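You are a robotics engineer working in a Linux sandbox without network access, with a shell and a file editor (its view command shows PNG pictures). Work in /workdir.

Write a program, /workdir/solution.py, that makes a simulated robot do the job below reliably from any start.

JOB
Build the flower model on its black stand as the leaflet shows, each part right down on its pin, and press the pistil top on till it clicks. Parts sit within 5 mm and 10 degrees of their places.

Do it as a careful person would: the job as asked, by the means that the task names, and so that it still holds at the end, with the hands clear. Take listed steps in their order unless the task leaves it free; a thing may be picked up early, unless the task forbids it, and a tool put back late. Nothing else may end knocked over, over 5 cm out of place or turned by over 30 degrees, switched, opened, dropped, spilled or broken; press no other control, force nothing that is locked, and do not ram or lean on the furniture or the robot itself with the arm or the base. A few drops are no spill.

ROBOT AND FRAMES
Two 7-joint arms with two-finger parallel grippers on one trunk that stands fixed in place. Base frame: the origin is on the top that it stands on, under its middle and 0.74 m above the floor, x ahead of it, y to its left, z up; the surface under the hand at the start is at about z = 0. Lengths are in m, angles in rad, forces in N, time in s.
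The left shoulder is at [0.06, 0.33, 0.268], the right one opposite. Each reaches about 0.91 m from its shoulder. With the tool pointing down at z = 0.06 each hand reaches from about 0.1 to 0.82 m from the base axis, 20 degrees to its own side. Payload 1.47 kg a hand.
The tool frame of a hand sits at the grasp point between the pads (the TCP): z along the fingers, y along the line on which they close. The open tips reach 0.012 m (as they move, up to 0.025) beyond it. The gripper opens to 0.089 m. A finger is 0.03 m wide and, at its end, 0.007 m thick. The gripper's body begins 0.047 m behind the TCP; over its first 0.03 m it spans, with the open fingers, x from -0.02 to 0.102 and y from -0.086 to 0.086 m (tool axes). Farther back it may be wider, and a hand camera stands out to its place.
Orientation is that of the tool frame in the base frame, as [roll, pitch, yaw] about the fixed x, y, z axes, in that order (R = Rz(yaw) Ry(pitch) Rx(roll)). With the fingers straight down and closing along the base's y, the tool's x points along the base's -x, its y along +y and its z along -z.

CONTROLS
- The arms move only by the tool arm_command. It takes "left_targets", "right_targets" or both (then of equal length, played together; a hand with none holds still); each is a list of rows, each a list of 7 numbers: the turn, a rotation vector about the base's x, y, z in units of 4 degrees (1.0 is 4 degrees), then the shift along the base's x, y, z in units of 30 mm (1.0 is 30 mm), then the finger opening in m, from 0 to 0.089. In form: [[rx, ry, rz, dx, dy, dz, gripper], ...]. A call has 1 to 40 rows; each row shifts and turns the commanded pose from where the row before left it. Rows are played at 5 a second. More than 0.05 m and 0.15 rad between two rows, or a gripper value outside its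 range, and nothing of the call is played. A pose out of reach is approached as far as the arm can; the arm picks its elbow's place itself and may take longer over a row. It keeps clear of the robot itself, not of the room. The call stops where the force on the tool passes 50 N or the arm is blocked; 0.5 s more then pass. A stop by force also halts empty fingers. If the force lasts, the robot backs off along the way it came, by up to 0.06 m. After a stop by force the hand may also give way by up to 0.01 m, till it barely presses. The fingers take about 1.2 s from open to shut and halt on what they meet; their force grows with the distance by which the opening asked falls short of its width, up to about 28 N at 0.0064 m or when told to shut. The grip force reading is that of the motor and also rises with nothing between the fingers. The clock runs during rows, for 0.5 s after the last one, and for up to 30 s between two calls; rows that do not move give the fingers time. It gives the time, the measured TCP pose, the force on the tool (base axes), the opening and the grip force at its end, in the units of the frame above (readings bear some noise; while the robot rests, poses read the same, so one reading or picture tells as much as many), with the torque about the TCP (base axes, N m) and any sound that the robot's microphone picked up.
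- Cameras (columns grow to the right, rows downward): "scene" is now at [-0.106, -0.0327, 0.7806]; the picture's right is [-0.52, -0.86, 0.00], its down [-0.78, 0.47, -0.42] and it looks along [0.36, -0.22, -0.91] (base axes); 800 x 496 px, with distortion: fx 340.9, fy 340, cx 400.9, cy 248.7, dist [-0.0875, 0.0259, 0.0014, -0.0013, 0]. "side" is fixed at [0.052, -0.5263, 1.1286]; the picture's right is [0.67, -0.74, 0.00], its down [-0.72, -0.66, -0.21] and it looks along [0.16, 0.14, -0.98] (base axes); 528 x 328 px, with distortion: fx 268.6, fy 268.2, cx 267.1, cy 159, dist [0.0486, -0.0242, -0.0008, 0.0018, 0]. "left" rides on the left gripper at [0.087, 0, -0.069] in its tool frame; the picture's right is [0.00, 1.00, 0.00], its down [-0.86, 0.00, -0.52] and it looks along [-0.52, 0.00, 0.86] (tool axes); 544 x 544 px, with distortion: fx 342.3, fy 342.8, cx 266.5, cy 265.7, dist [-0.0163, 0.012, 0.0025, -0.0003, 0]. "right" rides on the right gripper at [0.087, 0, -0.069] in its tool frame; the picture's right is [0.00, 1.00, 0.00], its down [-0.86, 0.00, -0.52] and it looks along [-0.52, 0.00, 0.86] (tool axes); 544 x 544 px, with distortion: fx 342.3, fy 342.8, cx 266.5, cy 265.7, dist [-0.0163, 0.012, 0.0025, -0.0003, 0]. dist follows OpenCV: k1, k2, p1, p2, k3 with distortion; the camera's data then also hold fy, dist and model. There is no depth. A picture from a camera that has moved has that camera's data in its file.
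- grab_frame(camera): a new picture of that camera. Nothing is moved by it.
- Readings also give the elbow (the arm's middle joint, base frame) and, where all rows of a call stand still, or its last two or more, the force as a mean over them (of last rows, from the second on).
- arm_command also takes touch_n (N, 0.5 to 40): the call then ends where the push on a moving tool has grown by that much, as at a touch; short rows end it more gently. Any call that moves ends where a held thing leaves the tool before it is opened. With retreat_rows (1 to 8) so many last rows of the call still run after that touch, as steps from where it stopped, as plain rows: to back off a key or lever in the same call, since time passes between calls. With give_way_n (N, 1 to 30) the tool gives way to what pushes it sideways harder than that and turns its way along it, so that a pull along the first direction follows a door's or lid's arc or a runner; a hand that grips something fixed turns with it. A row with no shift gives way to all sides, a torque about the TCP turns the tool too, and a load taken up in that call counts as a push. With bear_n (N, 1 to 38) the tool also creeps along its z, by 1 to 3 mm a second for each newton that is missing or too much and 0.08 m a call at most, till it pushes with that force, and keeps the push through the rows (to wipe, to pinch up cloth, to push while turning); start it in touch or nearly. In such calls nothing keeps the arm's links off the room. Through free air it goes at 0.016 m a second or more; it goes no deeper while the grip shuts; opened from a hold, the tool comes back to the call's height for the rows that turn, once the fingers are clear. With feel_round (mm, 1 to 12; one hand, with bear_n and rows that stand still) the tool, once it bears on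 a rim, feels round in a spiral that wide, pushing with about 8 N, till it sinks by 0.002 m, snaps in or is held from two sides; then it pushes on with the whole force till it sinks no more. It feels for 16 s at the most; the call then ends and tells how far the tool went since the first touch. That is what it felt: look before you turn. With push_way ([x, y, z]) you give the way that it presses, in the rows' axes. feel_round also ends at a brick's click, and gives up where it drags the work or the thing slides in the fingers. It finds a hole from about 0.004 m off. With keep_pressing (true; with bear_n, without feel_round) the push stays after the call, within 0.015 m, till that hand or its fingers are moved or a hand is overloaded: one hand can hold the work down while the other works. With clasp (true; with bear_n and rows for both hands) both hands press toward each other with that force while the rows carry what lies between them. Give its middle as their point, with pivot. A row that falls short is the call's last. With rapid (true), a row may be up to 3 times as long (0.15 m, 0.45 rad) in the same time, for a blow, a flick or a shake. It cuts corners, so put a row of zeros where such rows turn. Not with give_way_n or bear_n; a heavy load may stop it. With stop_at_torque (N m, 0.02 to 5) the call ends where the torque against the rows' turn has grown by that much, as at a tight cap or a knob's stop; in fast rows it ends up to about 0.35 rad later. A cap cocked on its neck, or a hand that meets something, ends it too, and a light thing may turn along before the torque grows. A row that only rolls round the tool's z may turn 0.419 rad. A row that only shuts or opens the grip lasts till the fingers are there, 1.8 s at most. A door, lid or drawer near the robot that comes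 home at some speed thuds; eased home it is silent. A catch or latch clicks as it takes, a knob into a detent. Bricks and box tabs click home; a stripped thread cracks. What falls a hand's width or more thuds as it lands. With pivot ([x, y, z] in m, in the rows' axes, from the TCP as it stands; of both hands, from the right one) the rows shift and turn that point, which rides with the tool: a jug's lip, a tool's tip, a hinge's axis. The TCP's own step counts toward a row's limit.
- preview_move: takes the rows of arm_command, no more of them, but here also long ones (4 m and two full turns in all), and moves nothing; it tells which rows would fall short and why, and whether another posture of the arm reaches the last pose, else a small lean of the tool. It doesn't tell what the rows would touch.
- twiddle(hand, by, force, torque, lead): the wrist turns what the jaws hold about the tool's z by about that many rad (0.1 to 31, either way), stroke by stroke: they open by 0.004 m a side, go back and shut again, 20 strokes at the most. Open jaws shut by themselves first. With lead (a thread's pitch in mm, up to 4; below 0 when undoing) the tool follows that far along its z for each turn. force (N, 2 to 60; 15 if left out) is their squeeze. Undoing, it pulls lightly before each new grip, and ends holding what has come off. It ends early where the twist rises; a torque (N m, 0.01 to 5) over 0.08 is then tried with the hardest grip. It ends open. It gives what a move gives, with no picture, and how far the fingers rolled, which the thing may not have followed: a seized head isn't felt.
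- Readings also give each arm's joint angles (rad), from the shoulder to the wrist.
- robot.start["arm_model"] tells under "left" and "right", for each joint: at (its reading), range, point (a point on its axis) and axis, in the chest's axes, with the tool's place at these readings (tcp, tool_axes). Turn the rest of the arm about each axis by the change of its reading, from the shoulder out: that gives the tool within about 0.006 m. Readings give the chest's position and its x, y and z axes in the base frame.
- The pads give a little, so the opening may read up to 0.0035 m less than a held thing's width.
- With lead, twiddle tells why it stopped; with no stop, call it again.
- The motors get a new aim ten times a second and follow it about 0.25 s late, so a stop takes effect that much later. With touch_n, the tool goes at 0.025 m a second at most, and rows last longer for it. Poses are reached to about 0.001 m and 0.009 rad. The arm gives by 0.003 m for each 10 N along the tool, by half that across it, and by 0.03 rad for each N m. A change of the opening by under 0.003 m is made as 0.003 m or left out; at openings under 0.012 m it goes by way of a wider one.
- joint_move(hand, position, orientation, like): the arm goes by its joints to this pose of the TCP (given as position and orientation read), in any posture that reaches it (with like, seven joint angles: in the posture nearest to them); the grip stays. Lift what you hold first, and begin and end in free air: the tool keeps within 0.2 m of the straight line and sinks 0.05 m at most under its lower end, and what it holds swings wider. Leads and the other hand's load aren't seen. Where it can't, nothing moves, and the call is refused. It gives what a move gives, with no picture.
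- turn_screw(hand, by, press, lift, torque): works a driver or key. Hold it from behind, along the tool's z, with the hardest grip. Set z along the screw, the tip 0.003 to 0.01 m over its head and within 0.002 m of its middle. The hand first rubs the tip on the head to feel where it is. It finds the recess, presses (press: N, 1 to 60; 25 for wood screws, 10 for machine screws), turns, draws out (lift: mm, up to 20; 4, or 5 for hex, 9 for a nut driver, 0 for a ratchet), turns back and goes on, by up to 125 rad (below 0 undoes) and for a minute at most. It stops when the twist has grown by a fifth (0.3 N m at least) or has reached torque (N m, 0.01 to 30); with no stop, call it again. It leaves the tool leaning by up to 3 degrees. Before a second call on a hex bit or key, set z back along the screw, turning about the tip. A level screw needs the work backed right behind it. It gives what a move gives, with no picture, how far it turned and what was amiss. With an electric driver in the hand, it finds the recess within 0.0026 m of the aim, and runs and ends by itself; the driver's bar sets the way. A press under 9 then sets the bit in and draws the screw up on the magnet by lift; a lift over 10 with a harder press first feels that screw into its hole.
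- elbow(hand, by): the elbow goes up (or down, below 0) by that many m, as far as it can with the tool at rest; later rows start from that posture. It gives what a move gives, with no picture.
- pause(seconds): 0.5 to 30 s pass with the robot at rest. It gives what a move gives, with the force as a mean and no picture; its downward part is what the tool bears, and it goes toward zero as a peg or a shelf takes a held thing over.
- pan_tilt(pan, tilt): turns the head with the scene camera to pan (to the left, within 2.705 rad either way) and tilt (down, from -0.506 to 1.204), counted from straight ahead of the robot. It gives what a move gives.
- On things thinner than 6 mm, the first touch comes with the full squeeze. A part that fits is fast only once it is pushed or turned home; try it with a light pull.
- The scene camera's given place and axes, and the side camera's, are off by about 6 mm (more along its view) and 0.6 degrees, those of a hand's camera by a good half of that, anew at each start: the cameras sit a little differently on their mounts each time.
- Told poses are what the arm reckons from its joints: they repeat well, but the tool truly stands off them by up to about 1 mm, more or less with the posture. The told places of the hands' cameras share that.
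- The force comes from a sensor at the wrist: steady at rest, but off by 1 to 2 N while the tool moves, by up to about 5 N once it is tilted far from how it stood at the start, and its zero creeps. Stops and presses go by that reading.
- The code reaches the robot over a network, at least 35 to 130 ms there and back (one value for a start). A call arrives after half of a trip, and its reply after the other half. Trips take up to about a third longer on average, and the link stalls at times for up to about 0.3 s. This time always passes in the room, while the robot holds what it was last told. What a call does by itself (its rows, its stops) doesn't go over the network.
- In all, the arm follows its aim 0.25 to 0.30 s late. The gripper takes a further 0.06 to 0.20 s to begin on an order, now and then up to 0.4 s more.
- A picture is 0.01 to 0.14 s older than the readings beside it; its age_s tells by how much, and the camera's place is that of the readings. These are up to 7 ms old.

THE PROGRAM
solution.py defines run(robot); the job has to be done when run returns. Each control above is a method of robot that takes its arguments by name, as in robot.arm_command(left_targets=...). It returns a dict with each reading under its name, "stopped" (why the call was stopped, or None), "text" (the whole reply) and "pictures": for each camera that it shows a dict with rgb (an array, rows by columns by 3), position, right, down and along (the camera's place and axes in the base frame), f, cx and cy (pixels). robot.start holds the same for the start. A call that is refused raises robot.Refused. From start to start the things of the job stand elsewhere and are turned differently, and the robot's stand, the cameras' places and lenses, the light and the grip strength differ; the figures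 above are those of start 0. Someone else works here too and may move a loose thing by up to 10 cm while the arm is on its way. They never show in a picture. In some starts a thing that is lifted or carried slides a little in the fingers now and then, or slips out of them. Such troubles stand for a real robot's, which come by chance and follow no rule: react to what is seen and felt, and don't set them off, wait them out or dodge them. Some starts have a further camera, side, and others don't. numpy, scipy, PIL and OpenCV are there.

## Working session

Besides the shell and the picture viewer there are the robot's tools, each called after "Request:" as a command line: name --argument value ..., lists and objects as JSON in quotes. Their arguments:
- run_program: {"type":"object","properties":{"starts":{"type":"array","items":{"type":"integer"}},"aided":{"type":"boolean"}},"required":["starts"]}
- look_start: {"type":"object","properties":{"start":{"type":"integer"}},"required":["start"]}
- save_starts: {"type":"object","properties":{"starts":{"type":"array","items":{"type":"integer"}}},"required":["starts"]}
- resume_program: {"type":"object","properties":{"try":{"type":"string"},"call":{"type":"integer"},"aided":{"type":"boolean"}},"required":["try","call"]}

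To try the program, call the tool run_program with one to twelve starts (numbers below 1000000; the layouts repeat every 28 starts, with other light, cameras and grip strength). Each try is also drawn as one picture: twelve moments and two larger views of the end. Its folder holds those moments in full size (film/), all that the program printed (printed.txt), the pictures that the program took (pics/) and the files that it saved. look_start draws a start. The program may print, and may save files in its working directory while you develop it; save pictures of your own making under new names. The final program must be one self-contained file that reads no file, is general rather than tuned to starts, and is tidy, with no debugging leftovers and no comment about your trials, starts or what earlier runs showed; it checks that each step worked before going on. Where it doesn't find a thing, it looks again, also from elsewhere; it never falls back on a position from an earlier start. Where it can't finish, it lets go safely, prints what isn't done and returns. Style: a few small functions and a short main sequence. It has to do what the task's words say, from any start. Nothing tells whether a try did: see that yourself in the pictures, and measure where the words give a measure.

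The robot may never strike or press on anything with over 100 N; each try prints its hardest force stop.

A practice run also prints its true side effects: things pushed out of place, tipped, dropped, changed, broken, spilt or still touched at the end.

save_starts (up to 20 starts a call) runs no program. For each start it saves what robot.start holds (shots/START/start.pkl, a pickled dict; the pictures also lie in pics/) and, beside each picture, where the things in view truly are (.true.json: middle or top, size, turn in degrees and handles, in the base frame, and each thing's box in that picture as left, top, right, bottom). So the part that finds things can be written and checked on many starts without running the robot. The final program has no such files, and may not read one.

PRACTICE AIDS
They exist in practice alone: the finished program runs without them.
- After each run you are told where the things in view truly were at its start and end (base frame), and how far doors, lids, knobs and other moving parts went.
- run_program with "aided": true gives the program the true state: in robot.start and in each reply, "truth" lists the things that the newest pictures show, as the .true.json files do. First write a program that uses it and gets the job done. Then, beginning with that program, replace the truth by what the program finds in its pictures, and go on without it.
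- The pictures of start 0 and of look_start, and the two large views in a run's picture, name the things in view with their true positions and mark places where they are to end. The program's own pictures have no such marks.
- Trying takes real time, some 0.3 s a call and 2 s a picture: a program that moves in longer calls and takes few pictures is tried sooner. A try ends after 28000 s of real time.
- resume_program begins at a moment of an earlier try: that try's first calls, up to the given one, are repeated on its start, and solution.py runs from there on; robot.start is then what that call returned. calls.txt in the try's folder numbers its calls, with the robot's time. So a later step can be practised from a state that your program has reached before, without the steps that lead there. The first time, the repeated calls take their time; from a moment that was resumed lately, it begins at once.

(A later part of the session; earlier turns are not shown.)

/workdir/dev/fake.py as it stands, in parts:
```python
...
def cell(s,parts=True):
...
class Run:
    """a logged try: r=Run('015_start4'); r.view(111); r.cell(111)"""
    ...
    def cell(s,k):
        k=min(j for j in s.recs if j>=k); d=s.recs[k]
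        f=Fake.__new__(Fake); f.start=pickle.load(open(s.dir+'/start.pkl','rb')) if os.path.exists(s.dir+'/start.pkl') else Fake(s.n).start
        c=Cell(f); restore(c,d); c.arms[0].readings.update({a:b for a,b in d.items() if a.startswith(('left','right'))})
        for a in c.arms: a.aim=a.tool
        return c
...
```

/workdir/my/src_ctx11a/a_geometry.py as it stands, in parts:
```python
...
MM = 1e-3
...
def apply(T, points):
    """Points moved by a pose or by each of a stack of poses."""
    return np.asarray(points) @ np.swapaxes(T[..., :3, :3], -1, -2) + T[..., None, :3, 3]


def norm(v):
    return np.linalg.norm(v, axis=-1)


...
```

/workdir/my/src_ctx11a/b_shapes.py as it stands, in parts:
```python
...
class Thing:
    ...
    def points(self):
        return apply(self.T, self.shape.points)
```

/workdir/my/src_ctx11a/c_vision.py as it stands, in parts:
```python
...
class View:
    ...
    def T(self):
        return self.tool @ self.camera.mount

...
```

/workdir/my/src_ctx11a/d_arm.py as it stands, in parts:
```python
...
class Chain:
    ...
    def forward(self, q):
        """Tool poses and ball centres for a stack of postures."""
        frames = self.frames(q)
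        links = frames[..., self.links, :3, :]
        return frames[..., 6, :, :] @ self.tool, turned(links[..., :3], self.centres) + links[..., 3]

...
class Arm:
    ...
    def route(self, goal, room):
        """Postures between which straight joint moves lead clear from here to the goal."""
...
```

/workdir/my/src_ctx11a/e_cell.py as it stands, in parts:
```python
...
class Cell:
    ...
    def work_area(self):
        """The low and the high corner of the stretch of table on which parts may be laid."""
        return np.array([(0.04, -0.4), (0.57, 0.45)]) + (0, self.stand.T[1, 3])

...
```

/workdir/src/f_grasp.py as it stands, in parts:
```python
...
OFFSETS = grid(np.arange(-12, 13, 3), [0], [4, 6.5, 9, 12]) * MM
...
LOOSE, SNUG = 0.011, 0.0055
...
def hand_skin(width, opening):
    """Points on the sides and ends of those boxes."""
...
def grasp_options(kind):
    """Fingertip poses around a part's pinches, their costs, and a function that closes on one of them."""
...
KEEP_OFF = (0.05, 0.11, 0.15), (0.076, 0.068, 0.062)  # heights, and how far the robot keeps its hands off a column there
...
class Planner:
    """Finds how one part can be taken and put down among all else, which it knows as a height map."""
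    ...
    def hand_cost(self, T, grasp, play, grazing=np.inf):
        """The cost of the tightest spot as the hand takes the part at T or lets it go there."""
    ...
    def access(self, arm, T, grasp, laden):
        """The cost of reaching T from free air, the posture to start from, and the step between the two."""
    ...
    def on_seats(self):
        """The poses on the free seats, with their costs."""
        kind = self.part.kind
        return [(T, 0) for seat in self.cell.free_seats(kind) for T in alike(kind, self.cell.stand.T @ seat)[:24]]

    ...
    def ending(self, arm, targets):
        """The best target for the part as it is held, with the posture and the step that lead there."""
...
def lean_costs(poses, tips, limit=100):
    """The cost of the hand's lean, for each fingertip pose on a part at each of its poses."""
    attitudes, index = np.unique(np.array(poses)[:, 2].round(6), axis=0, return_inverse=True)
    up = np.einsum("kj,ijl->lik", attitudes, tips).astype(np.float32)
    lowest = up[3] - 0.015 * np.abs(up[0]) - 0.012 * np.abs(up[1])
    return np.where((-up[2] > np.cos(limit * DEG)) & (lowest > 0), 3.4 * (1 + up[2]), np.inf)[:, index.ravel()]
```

```bash
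cd /workdir; sed -n '/^111 /,/^165 /p' runs/030_start22/log.txt | cut -c1-150; sed -n '/^195 /,/^226 /p' runs/030_start22/log.txt | cut -c1-150; sed -n '/^817 /,/^840 /p' runs/030_start22/log.txt | cut -c1-150;  sed -n '/^395 /,/^403 /p' runs/030_start26/calls.txt; cat src/d_arm.py
```

```text
111 209   stand 0.53 156 [-0.5 0.3 -0.3][0. 0. 0.]
111 209   on pin 0.66 [-0.3 -0.  1.7][0.4 1.4 -0.2] leaf 182 v110
111 209 leaf direct [0.28, -0.63, 0.03] r w45+11 tip[36, 0, 27] lean 23/24 to [0.2, -0.31]
118 224   inspect leaf 2 0.63 moved [-0.2  1.8 -0.8] tilt 1
118 224   plan r w45+11 tip[36, 0, 27] lean 23/24 to [0.2, -0.31]
122 236   before 0.71 0.99 [0.3 0. 0. ][-0.3 0.2 0. ] v122
125 242   grip 45.3 open 46.4 F[0.9 1.3 0.3] 
128 246   held 0.6 [0.3 0.3 -0.5][0.3 -1.9 -0.4] open 46.4 v128
128 246 TROUBLE the leaf can't get there as it is held
130 248   held 0.6 [-0. -0.1 0. ][-0.2 -0. -0. ] open 46.4 v130
135 257   held 0.6 [0.2 0.1 -0.3][-0. -0.1 -0.1] open 46.4 v135
135 257   stand 0.0 0 [-0. 0. 0.][0. 0. 0.]
137 266   down [0.3 0. 1.5][0.1 -0.  0.1] open 46.4 F[-0.3 -0.2  1. ] stop
140 271 leaf direct [0.56, 0.12, 0.01] r w45+11 tip[36, 0, 27] lean 6/24 to [0.2, -0.31]
147 284   inspect leaf 2 0.64 moved [ 1.3  0.5 -2.2] tilt 18
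147 284   plan l w45+11 tip[36, 0, 27] lean 6/24 to [0.2, -0.31]
156 301   before 0.69 0.84 [-0.2 0.1 -0.3][0.7 -0.6 0.3] v156
159 307   grip 45.3 open 46.4 F[-0.3 -0.3  0.2] 
162 311   held 0.62 [-0.6 -0.6 0.5][-0.1 -0.6 0.7] open 46.4 v162
162 311 TROUBLE the leaf can't get there as it is held
164 313   held 0.62 [0. 0. -0.][0. -0.1 0. ] open 46.4 v164
167 317   held 0.61 [-0.1 -0.1 -0. ][-0.4 -0.1 -0.1] open 46.4 v167
167 317   stand 0.36 6 [0. -0.7 0.7][0. -0. -0.]
169 325   down [-0.7 0.7 0.5][0.1 -0.1 0. ] open 46.4 F[-0.5  0.2  0.4] stop
172 330 leaf detour [0.44, 0.1, 0.01] l w45+11 tip[47, 0, 24] lean 6/6 to [0.53, 0.09]
177 341   inspect leaf 2 0.78 moved [ 0.9  0.8 -1.8] tilt 17
177 341   plan l w45+11 tip[47, 0, 24] lean 5/6 to [0.52, 0.14]
181 350   before 0.69 0.99 [-0. -0.5 0.1][0.1 -0.  0.5] v181
184 356   grip 45.3 open 46.0 F[-0.6 -0.1  0.2] 
187 360   held 0.59 [-1.1 0.6 1.3][0.8 0.2 0.1] open 46.0 v187
190 364   held 0.59 [0.1 -0.1 -0.1][-0.1 -0.1 0.1] open 46.0 v190
190 364   stand 0.0 0 [-0. 0. 0.][0. 0. 0.]
192 372   down [-0.1 0.1 0.6][0. -0. -0.1] open 46.0 F[-0.2  0.5  0.4] stop
195 377 leaf sideways [0.56, 0.14, 0.01] l w45+11 tip[36, 0, 27] lean 6/24 to [0.2, -0.31]
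202 389   inspect leaf 2 0.77 moved [ 0.5  0.3 -1. ] tilt 17
202 389   plan l w45+11 tip[36, 0, 27] lean 7/24 to [0.2, -0.31]
207 397   before 0.69 0.99 [-0.2 -0.  0.2][0.  0.1 -0. ] v207
210 403   grip 45.3 open 46.9 F[-0.2  0.5 -0.2] 
213 407   held 0.63 [0.6 -0.3 0.4][0.3 -0.2 0.7] open 46.9 v213
218 417   held 0.54 [0.2 0.6 0.1][0.9 -0.6 -0.1] open 46.9 v218
218 417   stand 0.57 349 [-0.2 -0.1 0. ][-0.  0.1 -0. ]
218 417   to leaf [-54. -70.] lean 24
220 423   held 0.18 [-0.2 0.1 -1.9][-0.4 -6.7 0. ] open 46.9 v220
220 423   SLID? 0.56 [-12.5  4.4 29.3][-0.3 31.9 -4.3] 139
220 423   stand 0.12 56 [-0.2 0.1 0. ][-0. -0. -0.]
222 430 TROUBLE the leaf doesn't go onto its pin
224 432   held 0.55 [0.4 0.4 -0.8][0.6 -0.3 -0.1] open 46.9 v224
226 438   REFUSED joint_move 0.52
232 447   held 0.53 [0.3 0.4 -0.5][0.9 -0.2 0.1] open 46.9 v232
232 447   stand 0.0 0 [-0. 0. 0.][0. 0. 0.]
234 455   down [0.2 0.2 -0.1][-0.2 -0.2 -0. ] open 46.9 F[ 0.3 -0.1  2.3] 
237 460 leaf clear [0.56, 0.12, 0.01] l w45+11 tip[50, 0, 25] lean 6/6 to [0.38, 0.08]
243 471   inspect leaf 2 0.68 moved [-0.1  0.5  0.3] tilt 19
243 471   plan l w45+11 tip[50, 0, 25] lean 5/6 to [0.38, 0.08]
248 482   before 0.7 0.98 [0.2 -1.1 -1.4][0.1 -1.2 0.8] v248
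251 488   grip 45.3 open 46.4 F[-0.1 -0.1  0.1] 
254 492   held 0.57 [-0.1 0.1 0.3][-0.1 -0.1 -0.2] open 46.4 v254
257 495   held 0.58 [-0.1 0. -0. ][-0.2 -0.  0.1] open 46.0 v257
257 495   stand 0.0 0 [-0. 0. 0.][0. 0. 0.]
259 503   down [0. 0.2 0.1][0.1 0. -0.1] open 46.0 F[-0.2  0.2 -0.1] stop
267 514   inspect leaf 2 0.77 moved [ 0.4  0.1 -0.7] tilt 18
267 514 petal clear [0.29, 0.05, 0.04] l w79+11 tip[59, 0, 38] lean 22/8 to [0.52, 0.08]
273 524   inspect petal 2 0.64 moved [ 0.  -0.3  0.5] tilt 2
273 524   plan l w79+11 tip[59, 0, 38] lean 22/8 to [0.52, 0.08]
276 532   before 0.72 0.87 [-0.3 0.3 -0.3][0.1 0.1 -0.2] v276
279 538   grip 78.6 open 77.2 F[-0.2  0.5  0.3] 
282 542   held 0.57 [0.8 -0.2 -1.5][-0.2 -0.5 -0.3] open 77.2 v282
285 546   held 0.57 [-0.3 -0.  0.7][-0.1 0.4 0. ] open 77.2 v285
285 546   stand 0.0 0 [-0. 0. 0.][0. 0. 0.]
287 555   down [0.5 0.1 -0.1][-0.1 0.3 0.1] open 77.2 F[-0.5  0.   1.7] 
297 570   inspect petal 2 0.7 moved [-0.2 -0.3 -0.6] tilt 32
297 570 petal clear [0.18, -0.03, 0.04] r w13+11 tip[-15, 0, 11] lean 15/44 to [0.0, -0.2]
305 590   inspect petal 2 0.59 moved [ 1.  -0.5 -0.5] tilt 2
305 590   plan r w13+11 tip[-15, 0, 11] lean 14/44 to [0.0, -0.2]
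309 599   before 0.49 0.79 [-0.2 0.1 0.4][-0.1 0.3 -0.2] v309
312 605   grip 12.5 open 12.3 F[ 0.5 -0.4  0.7] 
315 609   held 0.46 [0.3 0. 0.4][0. 0.8 0.1] open 12.3 v315
318 612   held 0.4 [0.2 0. -0.1][-1. -0.3 -0.2] open 12.3 v318
318 612   SLID? 0.41 [1.2 0.4 -1.9][1.2 0.4 1.8] 120
318 612   stand 0.17 5 [-0.6 -0.2 -0.3][0. 0. -0.]
320 622   down [0.2 0.2 0.9][-0.1 0.1 -0.2] open 12.3 F[0.  0.6 3.3] stop
326 632   REFUSED joint_move 0.64
328 633   REFUSED joint_move 0.32
336 652   DEVIATION [0.13, 0.51, 0.02, -0.26, -3.21, -3.39, 3.22] [0.85, -1.4, 0.05, 2.32, 0.32, 1.83, -2.48]
337 652   REFUSED joint_move 1.03
338 654   DEVIATION [0.37, -0.03, 0.02, -0.06, -0.31, 0.17, 0.36] [0.92, -1.11, -0.14, 2.34, -2.38, -1.16, 0.5]
339 654   REFUSED joint_move 0.97
340 654   REFUSED joint_move 0.48
343 661   DEVIATION [1.45, 0.05, 0.6, -0.01, 3.11, -0.86, -3.03] [1.07, -1.51, -0.48, 2.79, -1.72, -0.37, 0.36]
348 669   inspect petal 2 0.48 moved [-0.  -0.1 -1. ] tilt 32
348 669 sepal clear [0.15, -0.46, 0.01] r w12+11 tip[-5, 0, 8] lean 5/4 to [0.37, -0.12]
354 682   inspect sepal 2 0.62 moved [ 0.7  1.  -0.3] tilt 16
354 682   plan r w12+11 tip[-13, 0, 6] lean 16/16 to [0.37, -0.12]
361 696   before 0.76 0.99 [-0.1 -0.5 0.6][-0.3 0.3 0.1] v361
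364 701   grip 12.3 open 12.3 F[-0.2 -0.3  0.3] 
367 705   held 0.61 [0.5 0.1 0.8][0.3 -0.6 -0.3] open 12.3 v367
369 709   REFUSED joint_move 0.83
370 709   REFUSED joint_move 0.42
376 716   held 0.52 [0.2 0.1 -0.1][0.4 -0.1 0.3] open 12.3 v376
376 716   stand 0.51 214 [-2.9 1.2 0.1][0.  0. -2.3]
378 725   down [0.4 0.3 0.3][-0.1 0.1 0. ] open 12.3 F[-0.5 -0.3  0.9] stop
387 742   inspect sepal 2 0.65 moved [-0.9  0.2 -1.1] tilt 16
387 742 leaf direct [0.42, 0.08, 0.01] r w45+11 tip[36, 0, 27] lean 5/24 to [0.2, -0.31]
392 750   inspect leaf 2 0.63 moved [ 1.8  1.1 -0.2] tilt 18
392 750   plan r w45+11 tip[36, 0, 27] lean 6/24 to [0.2, -0.31]
396 758   before 0.66 0.99 [-0.  0.1 -0.1][0.1 -0.2 -0.1] v396
399 764   grip 45.3 open 46.4 F[-0.1  0.7  0.3] 
402 768   held 0.6 [-0.4 -0.4 0. ][0.2 -1.5 0.5] open 46.4 v402
402 768 TROUBLE the leaf can't get there as it is held
404 770   held 0.61 [0. -0. -0.][0. -0.1 0. ] open 46.4 v404
406 775   REFUSED joint_move 1.24
407 775   REFUSED joint_move 0.64
413 783   held 0.58 [0.  0.2 -0. ][0.4 0.1 -0. ] open 46.4 v413
413 783   stand 0.0 0 [-0. 0. 0.][0. 0. 0.]
415 792   down [-0.6 0.  0.9][-0.2 0. -0. ] open 46.4 F[-0.1  0.6 -0.2] stop
418 797 pistil clear [0.2, -0.58, 0.02] r w19+11 tip[4, 0, 66] lean 8/0 to [0.44, 0.06]
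423 805   inspect pistil 2 0.58 moved [ 0.8 -0.5 -0.2] tilt 87
423 805   plan r w19+11 tip[4, 0, 63] lean 3/12 to [0.47, 0.07]
427 813   before 0.61 0.87 [-0.3 -0.2 -0.4][-0.2 0.3 -0.2] v427
430 818   grip 19.0 open 18.5 F[-0.4  0.3  0.3] 
433 822   held 0.52 [-0.8 0.2 0.5][-0.  0.4 0.1] open 18.5 v433
435 825   REFUSED joint_move 0.7
439 831   held 0.51 [-0.  0.1 0.1][0.1 -0.1 -0.2] open 18.5 v439
439 831   stand 0.0 0 [-0. 0. 0.][0. 0. 0.]
441 839   down [0.3 -0.1 0.1][0.1 0.1 0.2] open 18.5 F[-0.9  0.8  1. ] 
450 852   inspect pistil 2 0.6 moved [-1.3 -0.8  0.6] tilt 99
450 852 leaf direct [0.14, -0.52, 0.01] r w45+11 tip[36, 0, 27] lean 6/24 to [0.2, -0.31]
458 868   inspect leaf 2 0.61 moved [0.5 0.1 0.7] tilt 17
458 868   plan r w45+11 tip[36, 0, 27] lean 7/24 to [0.2, -0.31]
463 881   before 0.67 0.99 [-0. -0.5 0.4][-0.2 0.3 0.2] v463
466 887   grip 45.3 open 46.4 F[-0.4  0.5  0.1] 
469 891   held 0.57 [-0.9 -0.2 -0.5][-0.8 -0.5 -0.4] open 46.4 v469
469 891 TROUBLE the leaf can't get there as it is held
471 893   held 0.57 [0. -0.1 0. ][-0.3 -0.1 -0. ] open 46.4 v471
474 899   held 0.51 [-0.2 -0.4 0.6][0.3 1. 0.4] open 46.4 v474
474 899   stand 0.0 0 [-0. 0. 0.][0. 0. 0.]
476 907   down [-0.2 -0.1 0.1][0.1 -0.2 0.1] open 46.4 F[-0.4 -0.1  0.8] stop
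479 912 leaf detour [0.04, -0.46, 0.01] r w12+11 tip[-2, 0, 5] lean 6/6 to [0.08, 0.16]
487 934   inspect leaf 2 0.57 moved [-0.1 -0.2 -0.8] tilt 18
487 934   plan r w12+11 tip[-4, 0, 5] lean 6/6 to [0.14, -0.51]
493 952   before 0.62 0.96 [0.1 -0.6 0.4][-0.6 -0.1 0.3] v493
496 957   grip 12.3 open 12.3 F[-0.3  0.9  0.1] 
499 961   held 0.45 [3.9 -0.3 -0.8][-0.8 -0.8 -0.1] open 12.3 v499
499 961   SLID? 0.58 [-0.1 0.2 2.1][-0.2 1.5 2.8] 109
502 966   held 0.58 [-1.  0.4 0.7][1.2 0.5 0.4] open 12.3 v502
502 966   stand 0.45 12 [0. -0. -0.1][0. -0. -0.]
504 974   down [-1.5 0.1 1.8][-0.1 0.1 0.2] open 12.3 F[-0.5  0.6  0.6] stop
507 979 leaf sideways [0.14, -0.46, 0.01] r w45+11 tip[40, 0, 27] lean 18/36 to [0.2, -0.31]
513 990   inspect leaf 2 0.59 moved [ 4.   1.5 -1.9] tilt 18
513 990   plan r w45+11 tip[36, 0, 27] lean 6/24 to [0.2, -0.31]
514 995   DEVIATION [-0.27, 0.0, 0.27, -0.0, 0.0, -0.0, 0.0] [-1.94, -0.02, -0.37, 2.6, -1.2, -0.89, 1.3]
521 1008   before 0.64 0.97 [0.3 -0.1 -0.2][-0.1 -0.  0.7] v521
524 1014   grip 45.3 open 46.4 F[-0.6  0.4  0.6] 
527 1018   held 0.56 [-0.2 1.2 -0.5][1.4 -0.4 -0.4] open 46.4 v527
527 1018 TROUBLE the leaf can't get there as it is held
529 1021   held 0.56 [0. 0. -0.][0.2 -0.1 0. ] open 46.4 v529
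532 1024   held 0.61 [0.4 -0.3 0.1][-0.2 -1.  0.2] open 46.4 v532
532 1024   stand 0.0 0 [-0. 0. 0.][0. 0. 0.]
534 1032   down [-0.1 0.1 0.8][-0. -0.3 -0.1] open 46.4 F[-0.4  0.8  0.4] stop
537 1038 leaf clear [0.04, -0.5, 0.01] r w12+11 tip[-2, 0, 5] lean 6/6 to [0.08, 0.16]
543 1062   inspect leaf 2 0.66 moved [ 0.6  0.6 -1.4] tilt 18
543 1062   plan r w12+11 tip[-2, 0, 5] lean 6/6 to [0.08, 0.16]
548 1081   before 0.73 0.75 [0.2 -0.5 -0.2][-0.3 -0.1 0.3] v548
551 1086   grip 12.3 open 12.3 F[-0.4  0.7  0.1] 
554 1090   held 0.55 [2.2 0.4 0.5][-0.2 1.1 -0.4] open 12.3 v554
554 1090   SLID? 0.77 [-0.3 1.2 -1.8][2.3 26.2 4.7] 94
557 1096   REFUSED joint_move 0.74
562 1103   held 0.7 [0.7 -0.4 0.2][-0.9 -0. -0.2] open 12.3 v562
562 1103   stand 0.0 0 [-0. 0. 0.][0. 0. 0.]
564 1112   down [-0.1 0.1 -0.3][-0.  0.2 0.1] open 12.3 F[-0.5 -0.8  1.6] stop
582 1145   REFUSED joint_move 0.78
584 1147   REFUSED joint_move 0.42
586 1148   REFUSED joint_move 0.24
588 1149   REFUSED joint_move 0.14
588 1149   BLACKLIST [2.56, 0.59, -0.63, 1.87, -0.4, 1.08, 1.04]
588 1149 TROUBLE the right arm doesn't take that way
588 1149 petal clear [0.16, 0.18, 0.01] r w13+11 tip[-8, 0, 13] lean 14/8 to [0.19, -0.5]
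599 1177   inspect petal 2 0.44 moved [ 0.3  0.3 -1. ] tilt 38
602 1190   inspect petal 3 0.46 moved [ 0.5  0.3 -1.2] tilt 38
602 1190   plan r w13+11 tip[-8, 0, 13] lean 14/8 to [0.1, -0.54]
605 1199   REFUSED joint_move 0.93
607 1201   REFUSED joint_move 0.47
609 1202   REFUSED joint_move 0.24
611 1203   REFUSED joint_move 0.13
611 1203   BLACKLIST [1.33, 0.3, 0.04, 1.83, 0.12, 1.23, -2.63]
611 1203 TROUBLE the right arm doesn't take that way
611 1203 petal clear [0.16, 0.18, 0.01] r w13+11 tip[-8, 0, 13] lean 14/8 to [0.19, -0.5]
619 1219   inspect petal 2 0.48 moved [0.2 0.2 0.2] tilt 38
619 1219   plan r w13+11 tip[-8, 0, 10] lean 2/4 to [0.1, -0.54]
624 1229   before 0.75 1.0 [-0.5 -0.3 1.2][0.4 0.7 0.5] v624
627 1234   grip 12.5 open 12.3 F[-0.6  0.7  0.3] 
630 1238   held 0.65 [-0.4 -0.6 1.5][-1.3 0.6 -0.6] open 12.3 v630
632 1245   DEVIATION [-0.85, 0.16, 0.3, 0.0, 0.38, 0.61, 0.0] [0.17, -0.96, -0.38, 2.25, 1.4, 1.63, 1.5]
637 1252   held 0.67 [-0.6 -0.  1.4][0.3 1.4 0.2] open 12.3 v637
637 1252   stand 0.0 0 [-0. 0. 0.][0. 0. 0.]
639 1260   down [-1.4 -0.3 1.9][0.2 0.2 -0.1] open 12.3 F[-0.2  0.6  0.7] stop
647 1271   inspect petal 2 0.61 moved [-1.5  0.2 -3.1] tilt 32
647 1271 petal clear [0.04, -0.16, 0.01] r w79+11 tip[50, 0, 35] lean 8/8 to [0.0, -0.43]
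653 1288 TROUBLE no free way for the right arm
653 1288 leaf direct [0.04, 0.16, 0.01] l w45+11 tip[36, 0, 27] lean 6/24 to [0.2, -0.31]
667 1343   inspect leaf 2 0.71 moved [0.8 0.7 2.6] tilt 18
667 1343   plan r w45+11 tip[36, 0, 27] lean 6/24 to [0.2, -0.31]
678 1369   before 0.71 0.98 [0.4 0.1 -0.3][0.1 -0.1 0.3] v678
681 1374   grip 45.3 open 46.4 F[-0.4  0.7  0.4] 
684 1379   held 0.57 [-0.6 0.2 -0.6][-0.7 -0.3 -1. ] open 46.4 v684
684 1379 TROUBLE the leaf can't get there as it is held
686 1381   held 0.57 [0.1 -0. -0. ][-0.4 -0.2 -0.1] open 46.4 v686
692 1397   held 0.58 [-0.2 -0.6 -0.1][-0.9 0.1 0.2] open 46.4 v692
692 1397   stand 0.0 0 [-0. 0. 0.][0. 0. 0.]
694 1405   down [-0.4 -0.2 0.5][-0.2 -0.  0.1] open 46.4 F[-0.4  1.5  0. ] stop
697 1410 cup clear [0.08, -0.58, 0.01] r w33+11 tip[0, 0, 5] lean 1/0 to [0.42, -0.34]
702 1427   inspect cup 2 0.74 moved [ 1.3 -0.9 -0.8] tilt 0
702 1427   plan r w33+11 tip[0, 0, 5] lean 0/0 to [0.42, -0.34]
707 1437   before 0.69 0.99 [0.2 0.1 0.2][0.2 -0.6 -0.4] v707
710 1442   grip 33.0 open 32.8 F[-0.3  0.7  0.1] 
713 1447   held 0.58 [0.7 -0.1 0.7][-0.3 -0.1 -0.6] open 32.8 v713
716 1451   held 0.58 [-0.1 -0. -0. ][-0.3 0.7 -0.3] open 32.8 v716
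716 1451   stand 0.04 5 [-0. -0. -0.][-0. 0. -0.]
718 1459   down [0.4 -0.3 -0.6][0.2 0.1 0.1] open 32.8 F[-0.6  0.9  0.6] stop
726 1471   inspect cup 2 0.66 moved [-0.9  0.2  0.2] tilt 0
726 1471 leaf direct [0.04, -0.48, 0.01] r w45+11 tip[36, 0, 27] lean 5/24 to [0.2, -0.31]
732 1480   inspect leaf 2 0.6 moved [ 0.6 -0.2 -0.5] tilt 17
732 1480   plan r w45+11 tip[36, 0, 27] lean 7/24 to [0.2, -0.31]
737 1490   before 0.67 0.95 [-0.1 -0.9 0.9][-0.2 0.6 0.4] v737
740 1496   grip 45.3 open 46.4 F[-0.4  1.2  0. ] 
743 1500   held 0.59 [-0.9 -1.2 0.2][-1.2 0.4 0.5] open 46.4 v743
743 1500 TROUBLE the leaf can't get there as it is held
745 1502   held 0.59 [-0.1 -0.1 0.1][-0.3 0.1 -0. ] open 46.4 v745
746 1502   REFUSED joint_move 1.78
748 1504   REFUSED joint_move 0.9
752 1510   held 0.6 [0.3 0.3 -0.3][0.4 -0.9 -0.1] open 46.4 v752
752 1510   stand 0.0 0 [-0. 0. 0.][0. 0. 0.]
754 1518   down [0. -0.2 0.8][-0.1 -0.2 -0.1] open 46.4 F[-0.2  1.4  0.5] stop
757 1523 leaf detour [0.04, -0.64, 0.01] r w45+11 tip[47, 0, 24] lean 6/6 to [-0.0, 0.16]
762 1540   inspect leaf 2 0.63 moved [ 1.2  0.4 -2.7] tilt 17
762 1540   plan r w45+11 tip[47, 0, 24] lean 5/6 to [-0.0, 0.16]
766 1550   before 0.65 1.0 [-0. -0.2 0.3][-0.1 0.2 -0. ] v766
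769 1556   grip 45.3 open 46.0 F[-0.6  0.7  0.6] 
772 1560   held 0.54 [-1.3 0.5 2.4][0.1 0.6 -0.5] open 46.0 v772
779 1576   held 0.54 [0.4 -0.2 -0.3][-0.5 -0.2 -0.3] open 46.0 v779
779 1576   stand 0.0 0 [-0. 0. 0.][0. 0. 0.]
781 1584   down [0.2 -0.2 0.2][-0.3 -0.3 -0. ] open 46.0 F[-0.7  0.2  2.6] 
784 1589 leaf sideways [0.04, 0.16, 0.01] l w45+11 tip[40, 0, 27] lean 18/36 to [0.2, -0.31]
< truncated lines 244-1268 >
..., (u * v).sum(-1) - (u @ axis) * (v @ axis))


def two_angles(first, second, u, v, branch):
    """Turns about two square axes that take u to v; NaN where there are none."""
    a, b = v @ first, u @ second
    with np.errstate(invalid="ignore"):
        c = branch * np.sqrt((u * u).sum(-1) - a * a - b * b)
    mid = a[..., None] * first + b[..., None] * second + c[..., None] * np.cross(first, second)
    return angle_about(first, mid, v), angle_about(second, u, mid)


class Chain:
    """Kinematics of one arm, with balls that cover its links."""

    def __init__(self, start, hand):
        model, chest = start["arm_model"][hand], np.array(start["chest position"])
        self.at, self.limits = np.array(model["at"]), np.array(model["range"])
        self.points, self.axes = model["point"] + chest, unit(np.array(model["axis"]))
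        axes = Rotation.from_matrix(np.transpose(model["tool_axes"])).as_matrix()
        self.tool = pose(axes, model["tcp"] + chest)
        self.shoulder, _, top, elbow, wrist = self.points[:5]
        w, up = self.axes, unit(top - self.shoulder)
        back = w[4] * np.sign(w[4] @ (elbow - wrist))
        balls = [(0, self.shoulder + side * 0.05 * w[1], 0.058) for side in (-1, 1)]
        balls += [(1, self.shoulder + 0.1 * up + side * 0.04 * w[1], 0.052) for side in (-1, 1)]
        balls += [(1, self.shoulder + 0.18 * up, 0.058), (2, self.shoulder + 0.25 * up, 0.055)]
        balls += [(2, elbow + side * 0.045 * w[3], 0.056) for side in (-1, 1)]
        balls += [(3, (wrist + 0.2 * back + elbow) / 2, 0.07), (3, wrist + 0.18 * back, 0.055)]
        balls += [(4, wrist + 0.09 * back, 0.06)]
        balls += [(4, wrist + side * 0.035 * w[5], 0.05) for side in (-1, 1)]
        balls += [(6, apply(self.tool, [ball[:3]])[0], ball[3]) for ball in HAND_BALLS]
        self.links, self.centres, self.radii = (np.array(column) for column in zip(*balls))

    def frames(self, q):
        """How far each link has moved from the model's posture, for a stack of postures."""
        frames = np.zeros(q.shape + (4, 4))
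        for i in range(7):
            R = spin(self.axes[i], q[..., i] - self.at[i])
            step = frames[..., i, :, :]
            step[..., :3, :3], step[..., :3, 3], step[..., 3, 3] = R, self.points[i] - R @ self.points[i], 1
            if i:
                frames[..., i, :, :] = frames[..., i - 1, :, :] @ step
        return frames

    def forward(self, q):
        """Tool poses and ball centres for a stack of postures."""
        frames = self.frames(q)
        links = frames[..., self.links, :3, :]
        return frames[..., 6, :, :] @ self.tool, turned(links[..., :3], self.centres) + links[..., 3]

    def inverse(self, T, samples=48):
        """Postures for a stack of tool poses, by last joint and branch; NaN where none is."""
        w, (shoulder, _, _, elbow, wrist, _, flange) = self.axes, self.points
        d7 = np.linspace(*self.limits[6] * 0.94, samples)[:, None, None] - self.at[6]
        G = (T @ inv(self.tool))[:, None, None, None]
        R = G[..., :3, :3] @ spin(w[6], -d7)
        centre = G[..., :3, :3] @ flange + G[..., :3, 3] + R @ (wrist - flange)
        reach, fore, upper = shoulder - centre, wrist - elbow, shoulder - elbow
        bend = angle_about(w[3], fore, upper)
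        with np.errstate(invalid="ignore"):
            inner = np.arccos((fore @ fore + upper @ upper - norm(reach) ** 2)
                              / (2 * norm(fore) * norm(upper)))
        d4 = bend - np.sign(bend) * inner
        d5, d6 = two_angles(w[4], w[5], turned(np.swapaxes(R, -1, -2), reach),
                            spin(w[3], -d4) @ upper - fore, np.array([[1], [-1]]))
        R = R @ spin(w[5], -d6) @ spin(w[4], -d5) @ spin(w[3], -d4)
        d1, d2 = two_angles(w[0], w[1], w[2], R @ w[2], np.array([1, -1]))
        d3 = angle_about(w[2], w[1], spin(w[1], -d2) @ spin(w[0], -d1) @ R @ w[1])
        q = np.stack(np.broadcast_arrays(d1, d2, d3, d4, d5, d6, d7), -1) + self.at
        middle = self.limits.mean(1)
        q = (q - middle + np.pi) % (2 * np.pi) - np.pi + middle
        return q.reshape(len(T), -1, 7)

    def slack(self, q):
        """How far a posture is from its nearest joint limit or from a stretched elbow."""
        ends = np.minimum(q - self.limits[:, 0], self.limits[:, 1] - q).min(-1)
        return np.minimum(ends, q[..., 3] - 0.55)


class Arm:
    """One arm: its readings, its commanded pose and its safe ways through the room."""

    def __init__(self, robot, hand, readings):
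        self.robot, self.hand, self.readings = robot, hand, readings
        self.chain = Chain(robot.start, hand)
        self.column = np.array([(*self.chain.shoulder[:2], z, 0.054) for z in (0.02, 0.08, 0.14, 0.2)])
        self.aim, self.asked, self.camera = self.tool, WIDE, Camera()
        self.other, self.rest, self.bulk, self.wall = None, None, self.balls(), 0.64
        self.refused, self.part, self.grasp = np.zeros((0, 7)), None, None

    def read(self, name):
        return np.array(self.readings[f"{self.hand}_{name}"])

    @property
    def posture(self):
        return self.read("joint angles")

    @property
    def opening(self):
        return float(self.read("opening"))

    @property
    def tool(self):
        return pose(Rotation.from_euler("xyz", self.read("orientation")).as_matrix(), self.read("position"))

    def call(self, control, **arguments):
        reply = getattr(self.robot, control)(**arguments)
        self.readings.update(reply)
        return reply

    def move(self, T, opening=None, stride=0.03, **options):
        """Goes straight to a tool pose. Tells whether it got there without a stop."""
        self.asked = self.asked if opening is None else float(np.clip(opening, 0, WIDE))
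        way = T[:3, 3] - self.aim[:3, 3]
        swing = Rotation.from_matrix(T[:3, :3] @ self.aim[:3, :3].T).as_rotvec()
        count = int(np.clip(np.ceil(max(norm(way) / stride, norm(swing) / 0.12)), 1, 40))
        row = [*(swing / count / (4 * DEG)).tolist(), *(way / count / 0.03).tolist(), self.asked]
        stopped = self.call("arm_command", **{f"{self.hand}_targets": [row] * count}, **options)["stopped"]
        if stopped:
            share = np.clip((self.tool - self.aim)[:3, 3] @ way / (way @ way + 1e-12), 0, 1)
            T = pose(Rotation.from_rotvec(share * swing).as_matrix() @ self.aim[:3, :3],
                     self.aim[:3, 3] + share * way)
        astray = norm((self.tool - T)[:3, 3]) > 0.006
        if astray: log("  ASTRAY", (self.tool - T)[:3, 3] / MM, self.readings["text"][:300].replace("\n", " | "))  #D
        if astray or "blocked" in (stopped or ""):
            self.refused = np.vstack([self.refused, self.posture])
        self.aim = self.tool if astray else T
        return not (stopped or astray)

    def feel(self, depth, **options):
        """Goes down by some depth in a call in which the robot finds the tool's way by touch."""
        count = max(3, round(depth / 0.0007))
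        rows = [[0, 0, 0, 0, 0, float(-depth / count / 0.03), self.asked]] * count
        self.call("arm_command", **{f"{self.hand}_targets": rows}, **options)
        self.aim = self.tool

    def grip(self, opening):
        if opening != self.asked:
            self.move(self.aim, opening)

    def holds(self):
        """Tells whether something is between the fingers, once they have had time to close."""
        self.call("pause", seconds=1.5)
        return self.opening > 0.001

    @property
    def load(self):
        """Points on what the hand holds, in the tool's frame."""
        return apply(inv(self.grasp.T), self.part.shape.samples[:40]) if self.part else np.zeros((0, 3))

    def picture(self):
        picture = self.call("grab_frame", camera=self.hand)["pictures"][self.hand]
        return View(self.camera, picture, self.read("position"), self.opening)

    def balls(self):
        """Centres and radii of the whole arm as it stands."""
        return np.vstack([np.c_[self.chain.forward(self.posture)[1], self.chain.radii], self.column])

    def clearances(self, q, room, load, with_hand=True):
        """The gaps of each posture to the room, to the rest of the robot, to itself and to refused postures."""
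        tool, centres = self.chain.forward(q)
        radii = self.chain.radii
        if with_hand:
            centres = np.concatenate([centres, apply(tool, load)], -2)
            radii = np.r_[radii, np.full(len(load), 0.012)]

        def gaps(mine, balls):
            apart = norm(centres[:, mine, None] - balls[..., None, :, :3])
            return (apart - radii[mine, None] - balls[..., None, :, 3]).min((1, 2))

        outer = slice(4, None if with_hand else HAND_BALL)
        free = np.minimum(room.query(centres[:, outer], distance_upper_bound=0.15)[0],
                          np.minimum(centres[:, outer, 2], self.wall - centres[:, outer, 0])) - radii[outer]
        upper, fore = np.split(np.dstack([centres, np.tile(radii, (len(q), 1))]), [6, WRIST_BALL], axis=1)[:2]
        own = np.minimum(gaps(slice(WRIST_BALL, outer.stop), self.column), gaps(slice(WRIST_BALL, None), upper) - 0.005)
        own = np.minimum(own + 0.02 * (not with_hand), gaps(slice(WRIST_BALL, HAND_BALL), upper) + 0.004)
        own = np.minimum(own, gaps(slice(HAND_BALL, None), fore) + 0.02)
        refused = np.abs(q[:, None] - self.refused)[..., 1:6].max(2).min(1, initial=9)
        return np.c_[free.min(1), gaps(outer, np.vstack([TRUNK_BALLS, self.other.bulk + (0, 0, 0, 0.012)])),
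                     own, 0.3 * (refused - 0.1)]

    def postures(self, path, room, load=None):
        """The best posture for the first of some tool poses that also serves the rest, and its cost."""
        q, load = self.chain.inverse(np.array(path)), self.load if load is None else load
        slack = self.chain.slack(q).min(0)
        fit = (slack > 0.08) & (np.abs(np.diff(q, axis=0)).max((0, 2), initial=0) < 1.5)
        q, slack = q[:, fit], slack[fit]
        elbow = self.chain.forward(q[0])[1][:, 6:8, 2].mean(1) - self.chain.shoulder[2]
        travel = np.abs(q[0] - self.posture) @ [1, 1, 0.6, 1, 0.8, 0.6, 0.3]
        costs = (0.12 * travel + 3 * np.maximum(0.35 - slack, 0) + 5 * np.maximum(0.24 - elbow, 0)
                 + 0.15 * np.abs(q[0, :, 2]))
        best = None, np.inf
        for some in np.split(costs.argsort(), [8, 32]):
            if len(some) and costs[some[0]] < best[1] - 0.2:
                gap = np.min([self.clearances(each[some], room, load, not i) for i, each in enumerate(q)], axis=(0, 2))
                totals = np.where(gap > 0.008, costs[some] + 30 * np.maximum(0.035 - gap, 0), np.inf)
                if totals.min() < best[1]:
                    best = q[0, some[totals.argmin()]], totals.min()
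        return best

    def route(self, goal, room):
        """Postures between which straight joint moves lead clear from here to the goal."""
        ends, random, load = np.array([self.posture, goal]), np.random.default_rng(len(self.refused)), self.load
        least = self.clearances(ends, room, load) - 0.003

        def toward(a, b, growth):
            """The farthest free posture on the way from a to b; the margins grow away from the ends."""
            steps = np.linspace(a, b, 2 + int(np.abs(b - a).max() / 0.05))
            margins = (least + growth * np.abs(steps[:, None] - ends).max(2, keepdims=True)).min(1)
            blocked = (self.clearances(steps, room, load) < np.minimum(margins, MARGINS)).any(1)
            return steps[max(0, blocked.argmax() - 3)] if blocked.any() else b

        trees, via = [[[ends[0]]], [[ends[1]]]], ends[0]
        for attempt in range(1500):
            growth = max(0.01, 0.06 / (1 + attempt / 80))
            for tree in trees[::-1 if attempt % 2 else 1]:
                branch = min(tree, key=lambda branch: norm(branch[-1] - via))
                via = toward(branch[-1], via, growth)
                tree.append(branch + [via])
            if np.array_equal(trees[0][-1][-1], trees[1][-1][-1]):
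                break
            stray = random.normal(0, 1, 7) * random.random() * min(1, 0.3 + attempt / 100)
            via = np.clip(ends[0] + random.random() * (ends[1] - ends[0]) + stray, *(self.chain.limits + (0.15, -0.15)).T)
        else:
            self.refused = np.vstack([self.refused, goal])
            raise Trouble(f"no free way for the {self.hand} arm")
        way, short = trees[0][-1] + trees[1][-1][-2::-1], [0]
        while short[-1] < len(way) - 1:
            short.append(next((i for i in range(len(way) - 1, short[-1] + 1, -1)
                               if toward(way[short[-1]], way[i], growth) is way[i]), short[-1] + 1))
        return [way[i] for i in short]

    def pieces(self, start, goal):
        """The ends of the pieces of a straight joint move, each short enough to keep the tool near a line."""
        places = self.chain.forward(np.linspace(start, goal, 15))[0][:, :3, 3]
        off_line = norm(places - np.linspace(places[0], places[-1], 15)).max()
        if off_line > 0.12 or places[:, 2].min() < min(places[0, 2], places[-1, 2]) - 0.025:
            return self.pieces(start, (start + goal) / 2) + self.pieces((start + goal) / 2, goal)
        return [goal]

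    def swing(self, start, goal):
        """Moves by the joints, in shorter steps if a long one is refused. Tells whether it came to that posture."""
        T = self.chain.forward(goal)[0]
        try:
            self.call("joint_move", hand=self.hand, position=T[:3, 3].tolist(), like=goal.tolist(),
                      orientation=Rotation.from_matrix(T[:3, :3]).as_euler("xyz").tolist())
        except self.robot.Refused:
            if np.abs(goal - start).max() > 0.12:
                return self.swing(start, (start + goal) / 2) and self.swing((start + goal) / 2, goal)
            self.refused = np.vstack([self.refused, goal])
            log("  BLACKLIST", np.round(goal, 2).tolist())  #D
            return False
        self.aim = T if norm((self.tool - T)[:3, 3]) < 0.006 else self.tool
        if self.aim is not T:
            raise Lost(f"the {self.hand} arm was stopped on its way")
        if np.abs(self.posture - goal).max() > 0.25: log("  DEVIATION", np.round(self.posture - goal, 2).tolist(), np.round(goal, 2).tolist())  #D
        return np.abs(self.posture - goal).max() < 0.3

    def travel(self, goal, room):
        """Goes through free air to a posture."""
        for _ in range(6):
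            way = self.route(goal, room)
            way = way[:1] + [posture for start, end in pairwise(way) for posture in self.pieces(start, end)]
            all(self.swing(start, end) for start, end in pairwise(way))
            if np.allclose(self.aim, self.chain.forward(goal)[0]):
                return
            if self.clearances(goal[None], room, self.load).min() < 0:
                break
        raise Trouble(f"the {self.hand} arm doesn't take that way")
```

View /workdir/runs/030_start22/film.png

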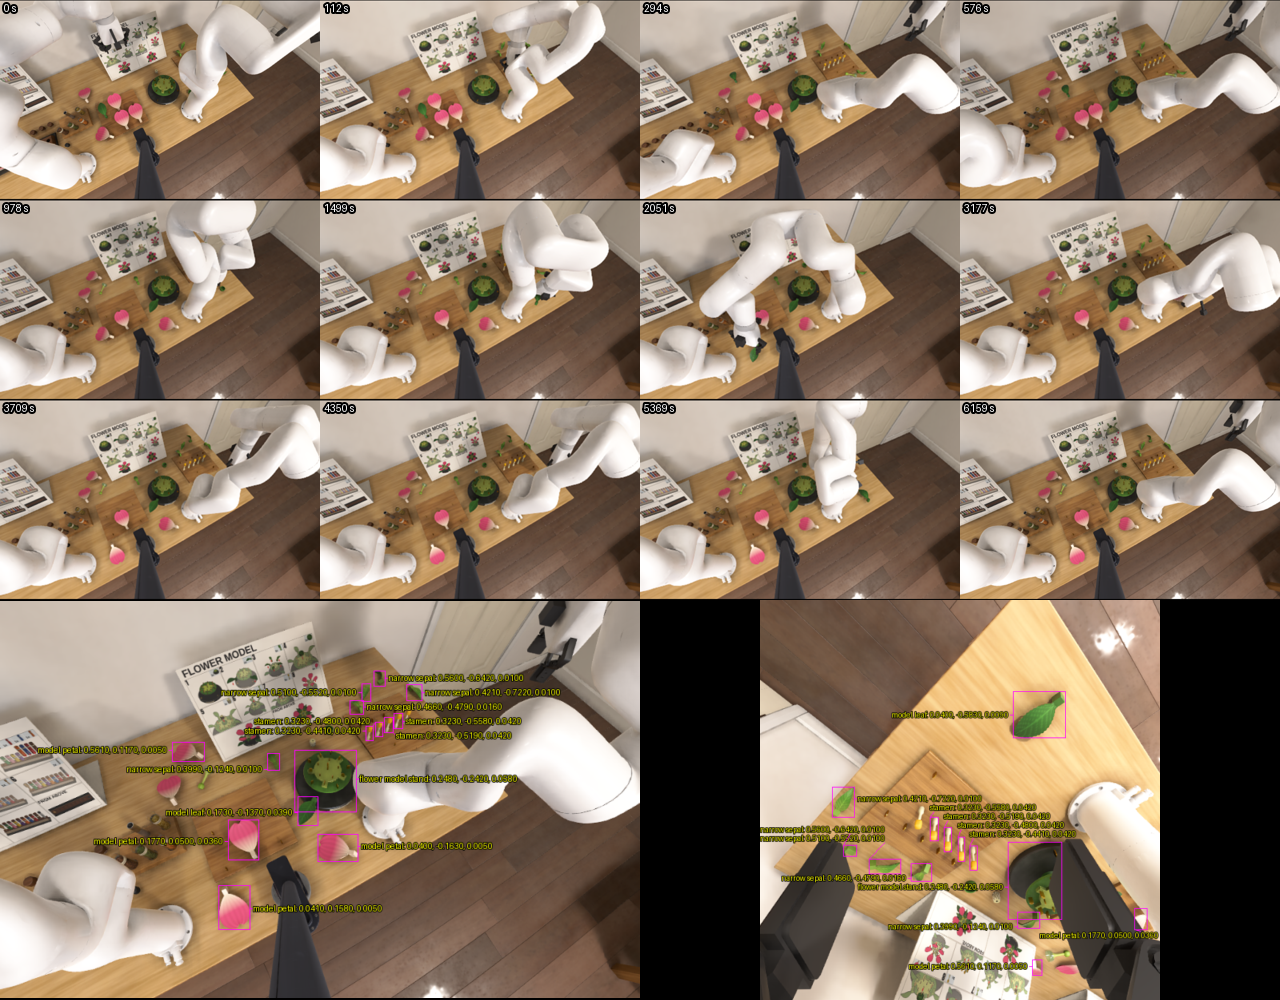

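```bash
cd /workdir; cd dev; cat > t40.py <<'EOF'
from fake import *
r=Run('030_start22'); c=r.cell(128); arm=next(a for a in c.arms if a.part); P=Planner(c,arm.part)
(T,_),=P.on_seats(); g=arm.grasp
print(P.hand_cost(T,g,SNUG,8), [P.access(a,T,g,True)[0] for a in c.arms])
tips,costs,closed=grasp_options('leaf'); lean=lean_costs([T],tips)[:,0]
rows={}
ax=c.fixtures[2].T[:2,3]
for i in np.nonzero(lean<np.inf)[0]:
    g=closed(i)
    if g is None: continue
    cc=Planner.column_cost; Planner.column_cost=lambda s,p:0; h=P.hand_cost(T,g,SNUG); Planner.column_cost=cc
    if h==np.inf: continue
    pts=apply(T@g.T,hand_skin(round(g.width,3),round(g.width+SNUG,3))); gap=(norm(pts[:,:2]-ax)-np.interp(pts[:,2],*KEEP_OFF)).min()
    key=(i//(60*36),(i//72)%30*12-180,(i//36)%2)
    if key not in rows or gap>rows[key][0]: rows[key]=(gap,h,i)
for k,(gap,h,i) in rows.items():
    if gap>-0.01: print([int(x) for x in k],round(gap/MM,1),h,np.round(OFFSETS[i%36]/MM).tolist(),[round(float(P.access(a,T,closed(i),True)[0]),1) for a in c.arms])
EOF
time OMP_NUM_THREADS=1 python t40.py | head -50; sed -n '/^def /!d;p' ../src/d_arm.py | head -3; sed -n 1,22p ../src/d_arm.py
```

```text
1.9370017818815641 [np.float64(1.1055522084175058), np.float64(1.1172342557409851)]
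[0, -36, 1] 2.2 2.5 [-9.0, 0.0, 4.0] [1.0, 1.1]
[0, -24, 1] 1.7 0.0 [-12.0, 0.0, 4.0] [1.1, 1.1]
[0, -12, 1] -7.9 0.0 [-12.0, 0.0, 4.0] [1.6, 1.4]
[3, 36, 1] 34.9 2.5 [3.0, 0.0, 4.0] [inf, 1.9]
def spin(axis, angles):
def turned(R, v):
def angle_about(axis, u, v):


# ---------------------------------------------------------------- arms

HAND_BALLS = MM * np.array([
    (0, 0, -240, 50), (0, 0, -185, 45), (0, -18, -135, 44), (0, 18, -135, 44), (4, -28, -80, 38),
    (4, 28, -80, 38), (95, 0, -81, 24), (62, 0, -110, 18), (-40, 0, -105, 26), (0, -62, -58, 28),
    (0, 62, -58, 28), (0, -36, -12, 28), (0, 36, -12, 28), (0, 0, 5, 28)])
WRIST_BALL, HAND_BALL = 11, 15
MARGINS = (0.04, 0.025, 0.025, 0.02)
TRUNK_BALLS = np.array([(0, 0, z, 0.05) for z in np.arange(0.0, 0.7, 0.05)] + [(-0.06, 0, 0.76, 0.13)])


def spin(axis, angles):
    K = np.cross(np.eye(3), axis)
    a = angles[..., None, None]
    return np.eye(3) + np.sin(a) * K + (1 - np.cos(a)) * (K @ K)


def turned(R, v):
    return (R @ v[..., None])[..., 0]

real	0m6.076s
user	0m5.801s
sys	0m0.184s
```

```bash
cd /workdir/dev; cat > t41.py <<'EOF'
from fake import *
r=Run('030_start26'); c=r.cell(397); arm=next(a for a in c.arms if a.part); P=Planner(c,arm.part)
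end,q,out=P.ending(arm,P.on_seats()); way=arm.route(q,P.room)
print(np.round(arm.posture,2).tolist(),np.round(q,2).tolist())
for a,b in pairwise(way):
    print(np.round(arm.chain.forward(np.linspace(a,b,7))[0][:,:3,3],2).tolist())
print(np.round(c.work_area(),2).tolist(), [(t.kind,np.round(t.points.min(0)[:2],2).tolist(),np.round(t.points.max(0)[:2],2).tolist()) for t in c.things[:5]])
EOF
OMP_NUM_THREADS=1 python t41.py; grep -h "^39[6-9] \|^40[0-2] " ../runs/030_start26/calls.txt | cut -c1-100
```

```text
[-0.32, 0.08, -0.43, 2.13, 0.04, 0.95, 2.37] [0.76, -0.47, -0.49, 2.44, 2.9, -1.14, 2.26]
[[0.41, -0.64, 0.17], [0.53, -0.59, 0.24], [0.59, -0.57, 0.31], [0.57, -0.55, 0.33], [0.5, -0.52, 0.3], [0.4, -0.43, 0.24], [0.26, -0.32, 0.23]]
[[0.04, -0.64], [0.57, 0.21]] [('stand', [0.18, -0.34], [0.38, -0.14]), ('left board', [0.09, -0.09], [0.37, 0.2]), ('right board', [0.21, -0.67], [0.45, -0.42]), ('leaflet', [0.51, -0.49], [0.67, -0.06]), ('spices', [0.19, 0.22], [0.66, 0.83])]
396 779.5 s joint_move
397 779.6 s grab_frame
398 781.2 s joint_move
399 781.3 s grab_frame
400 783.2 s joint_move
401 783.3 s grab_frame
402 784.9 s joint_move
```

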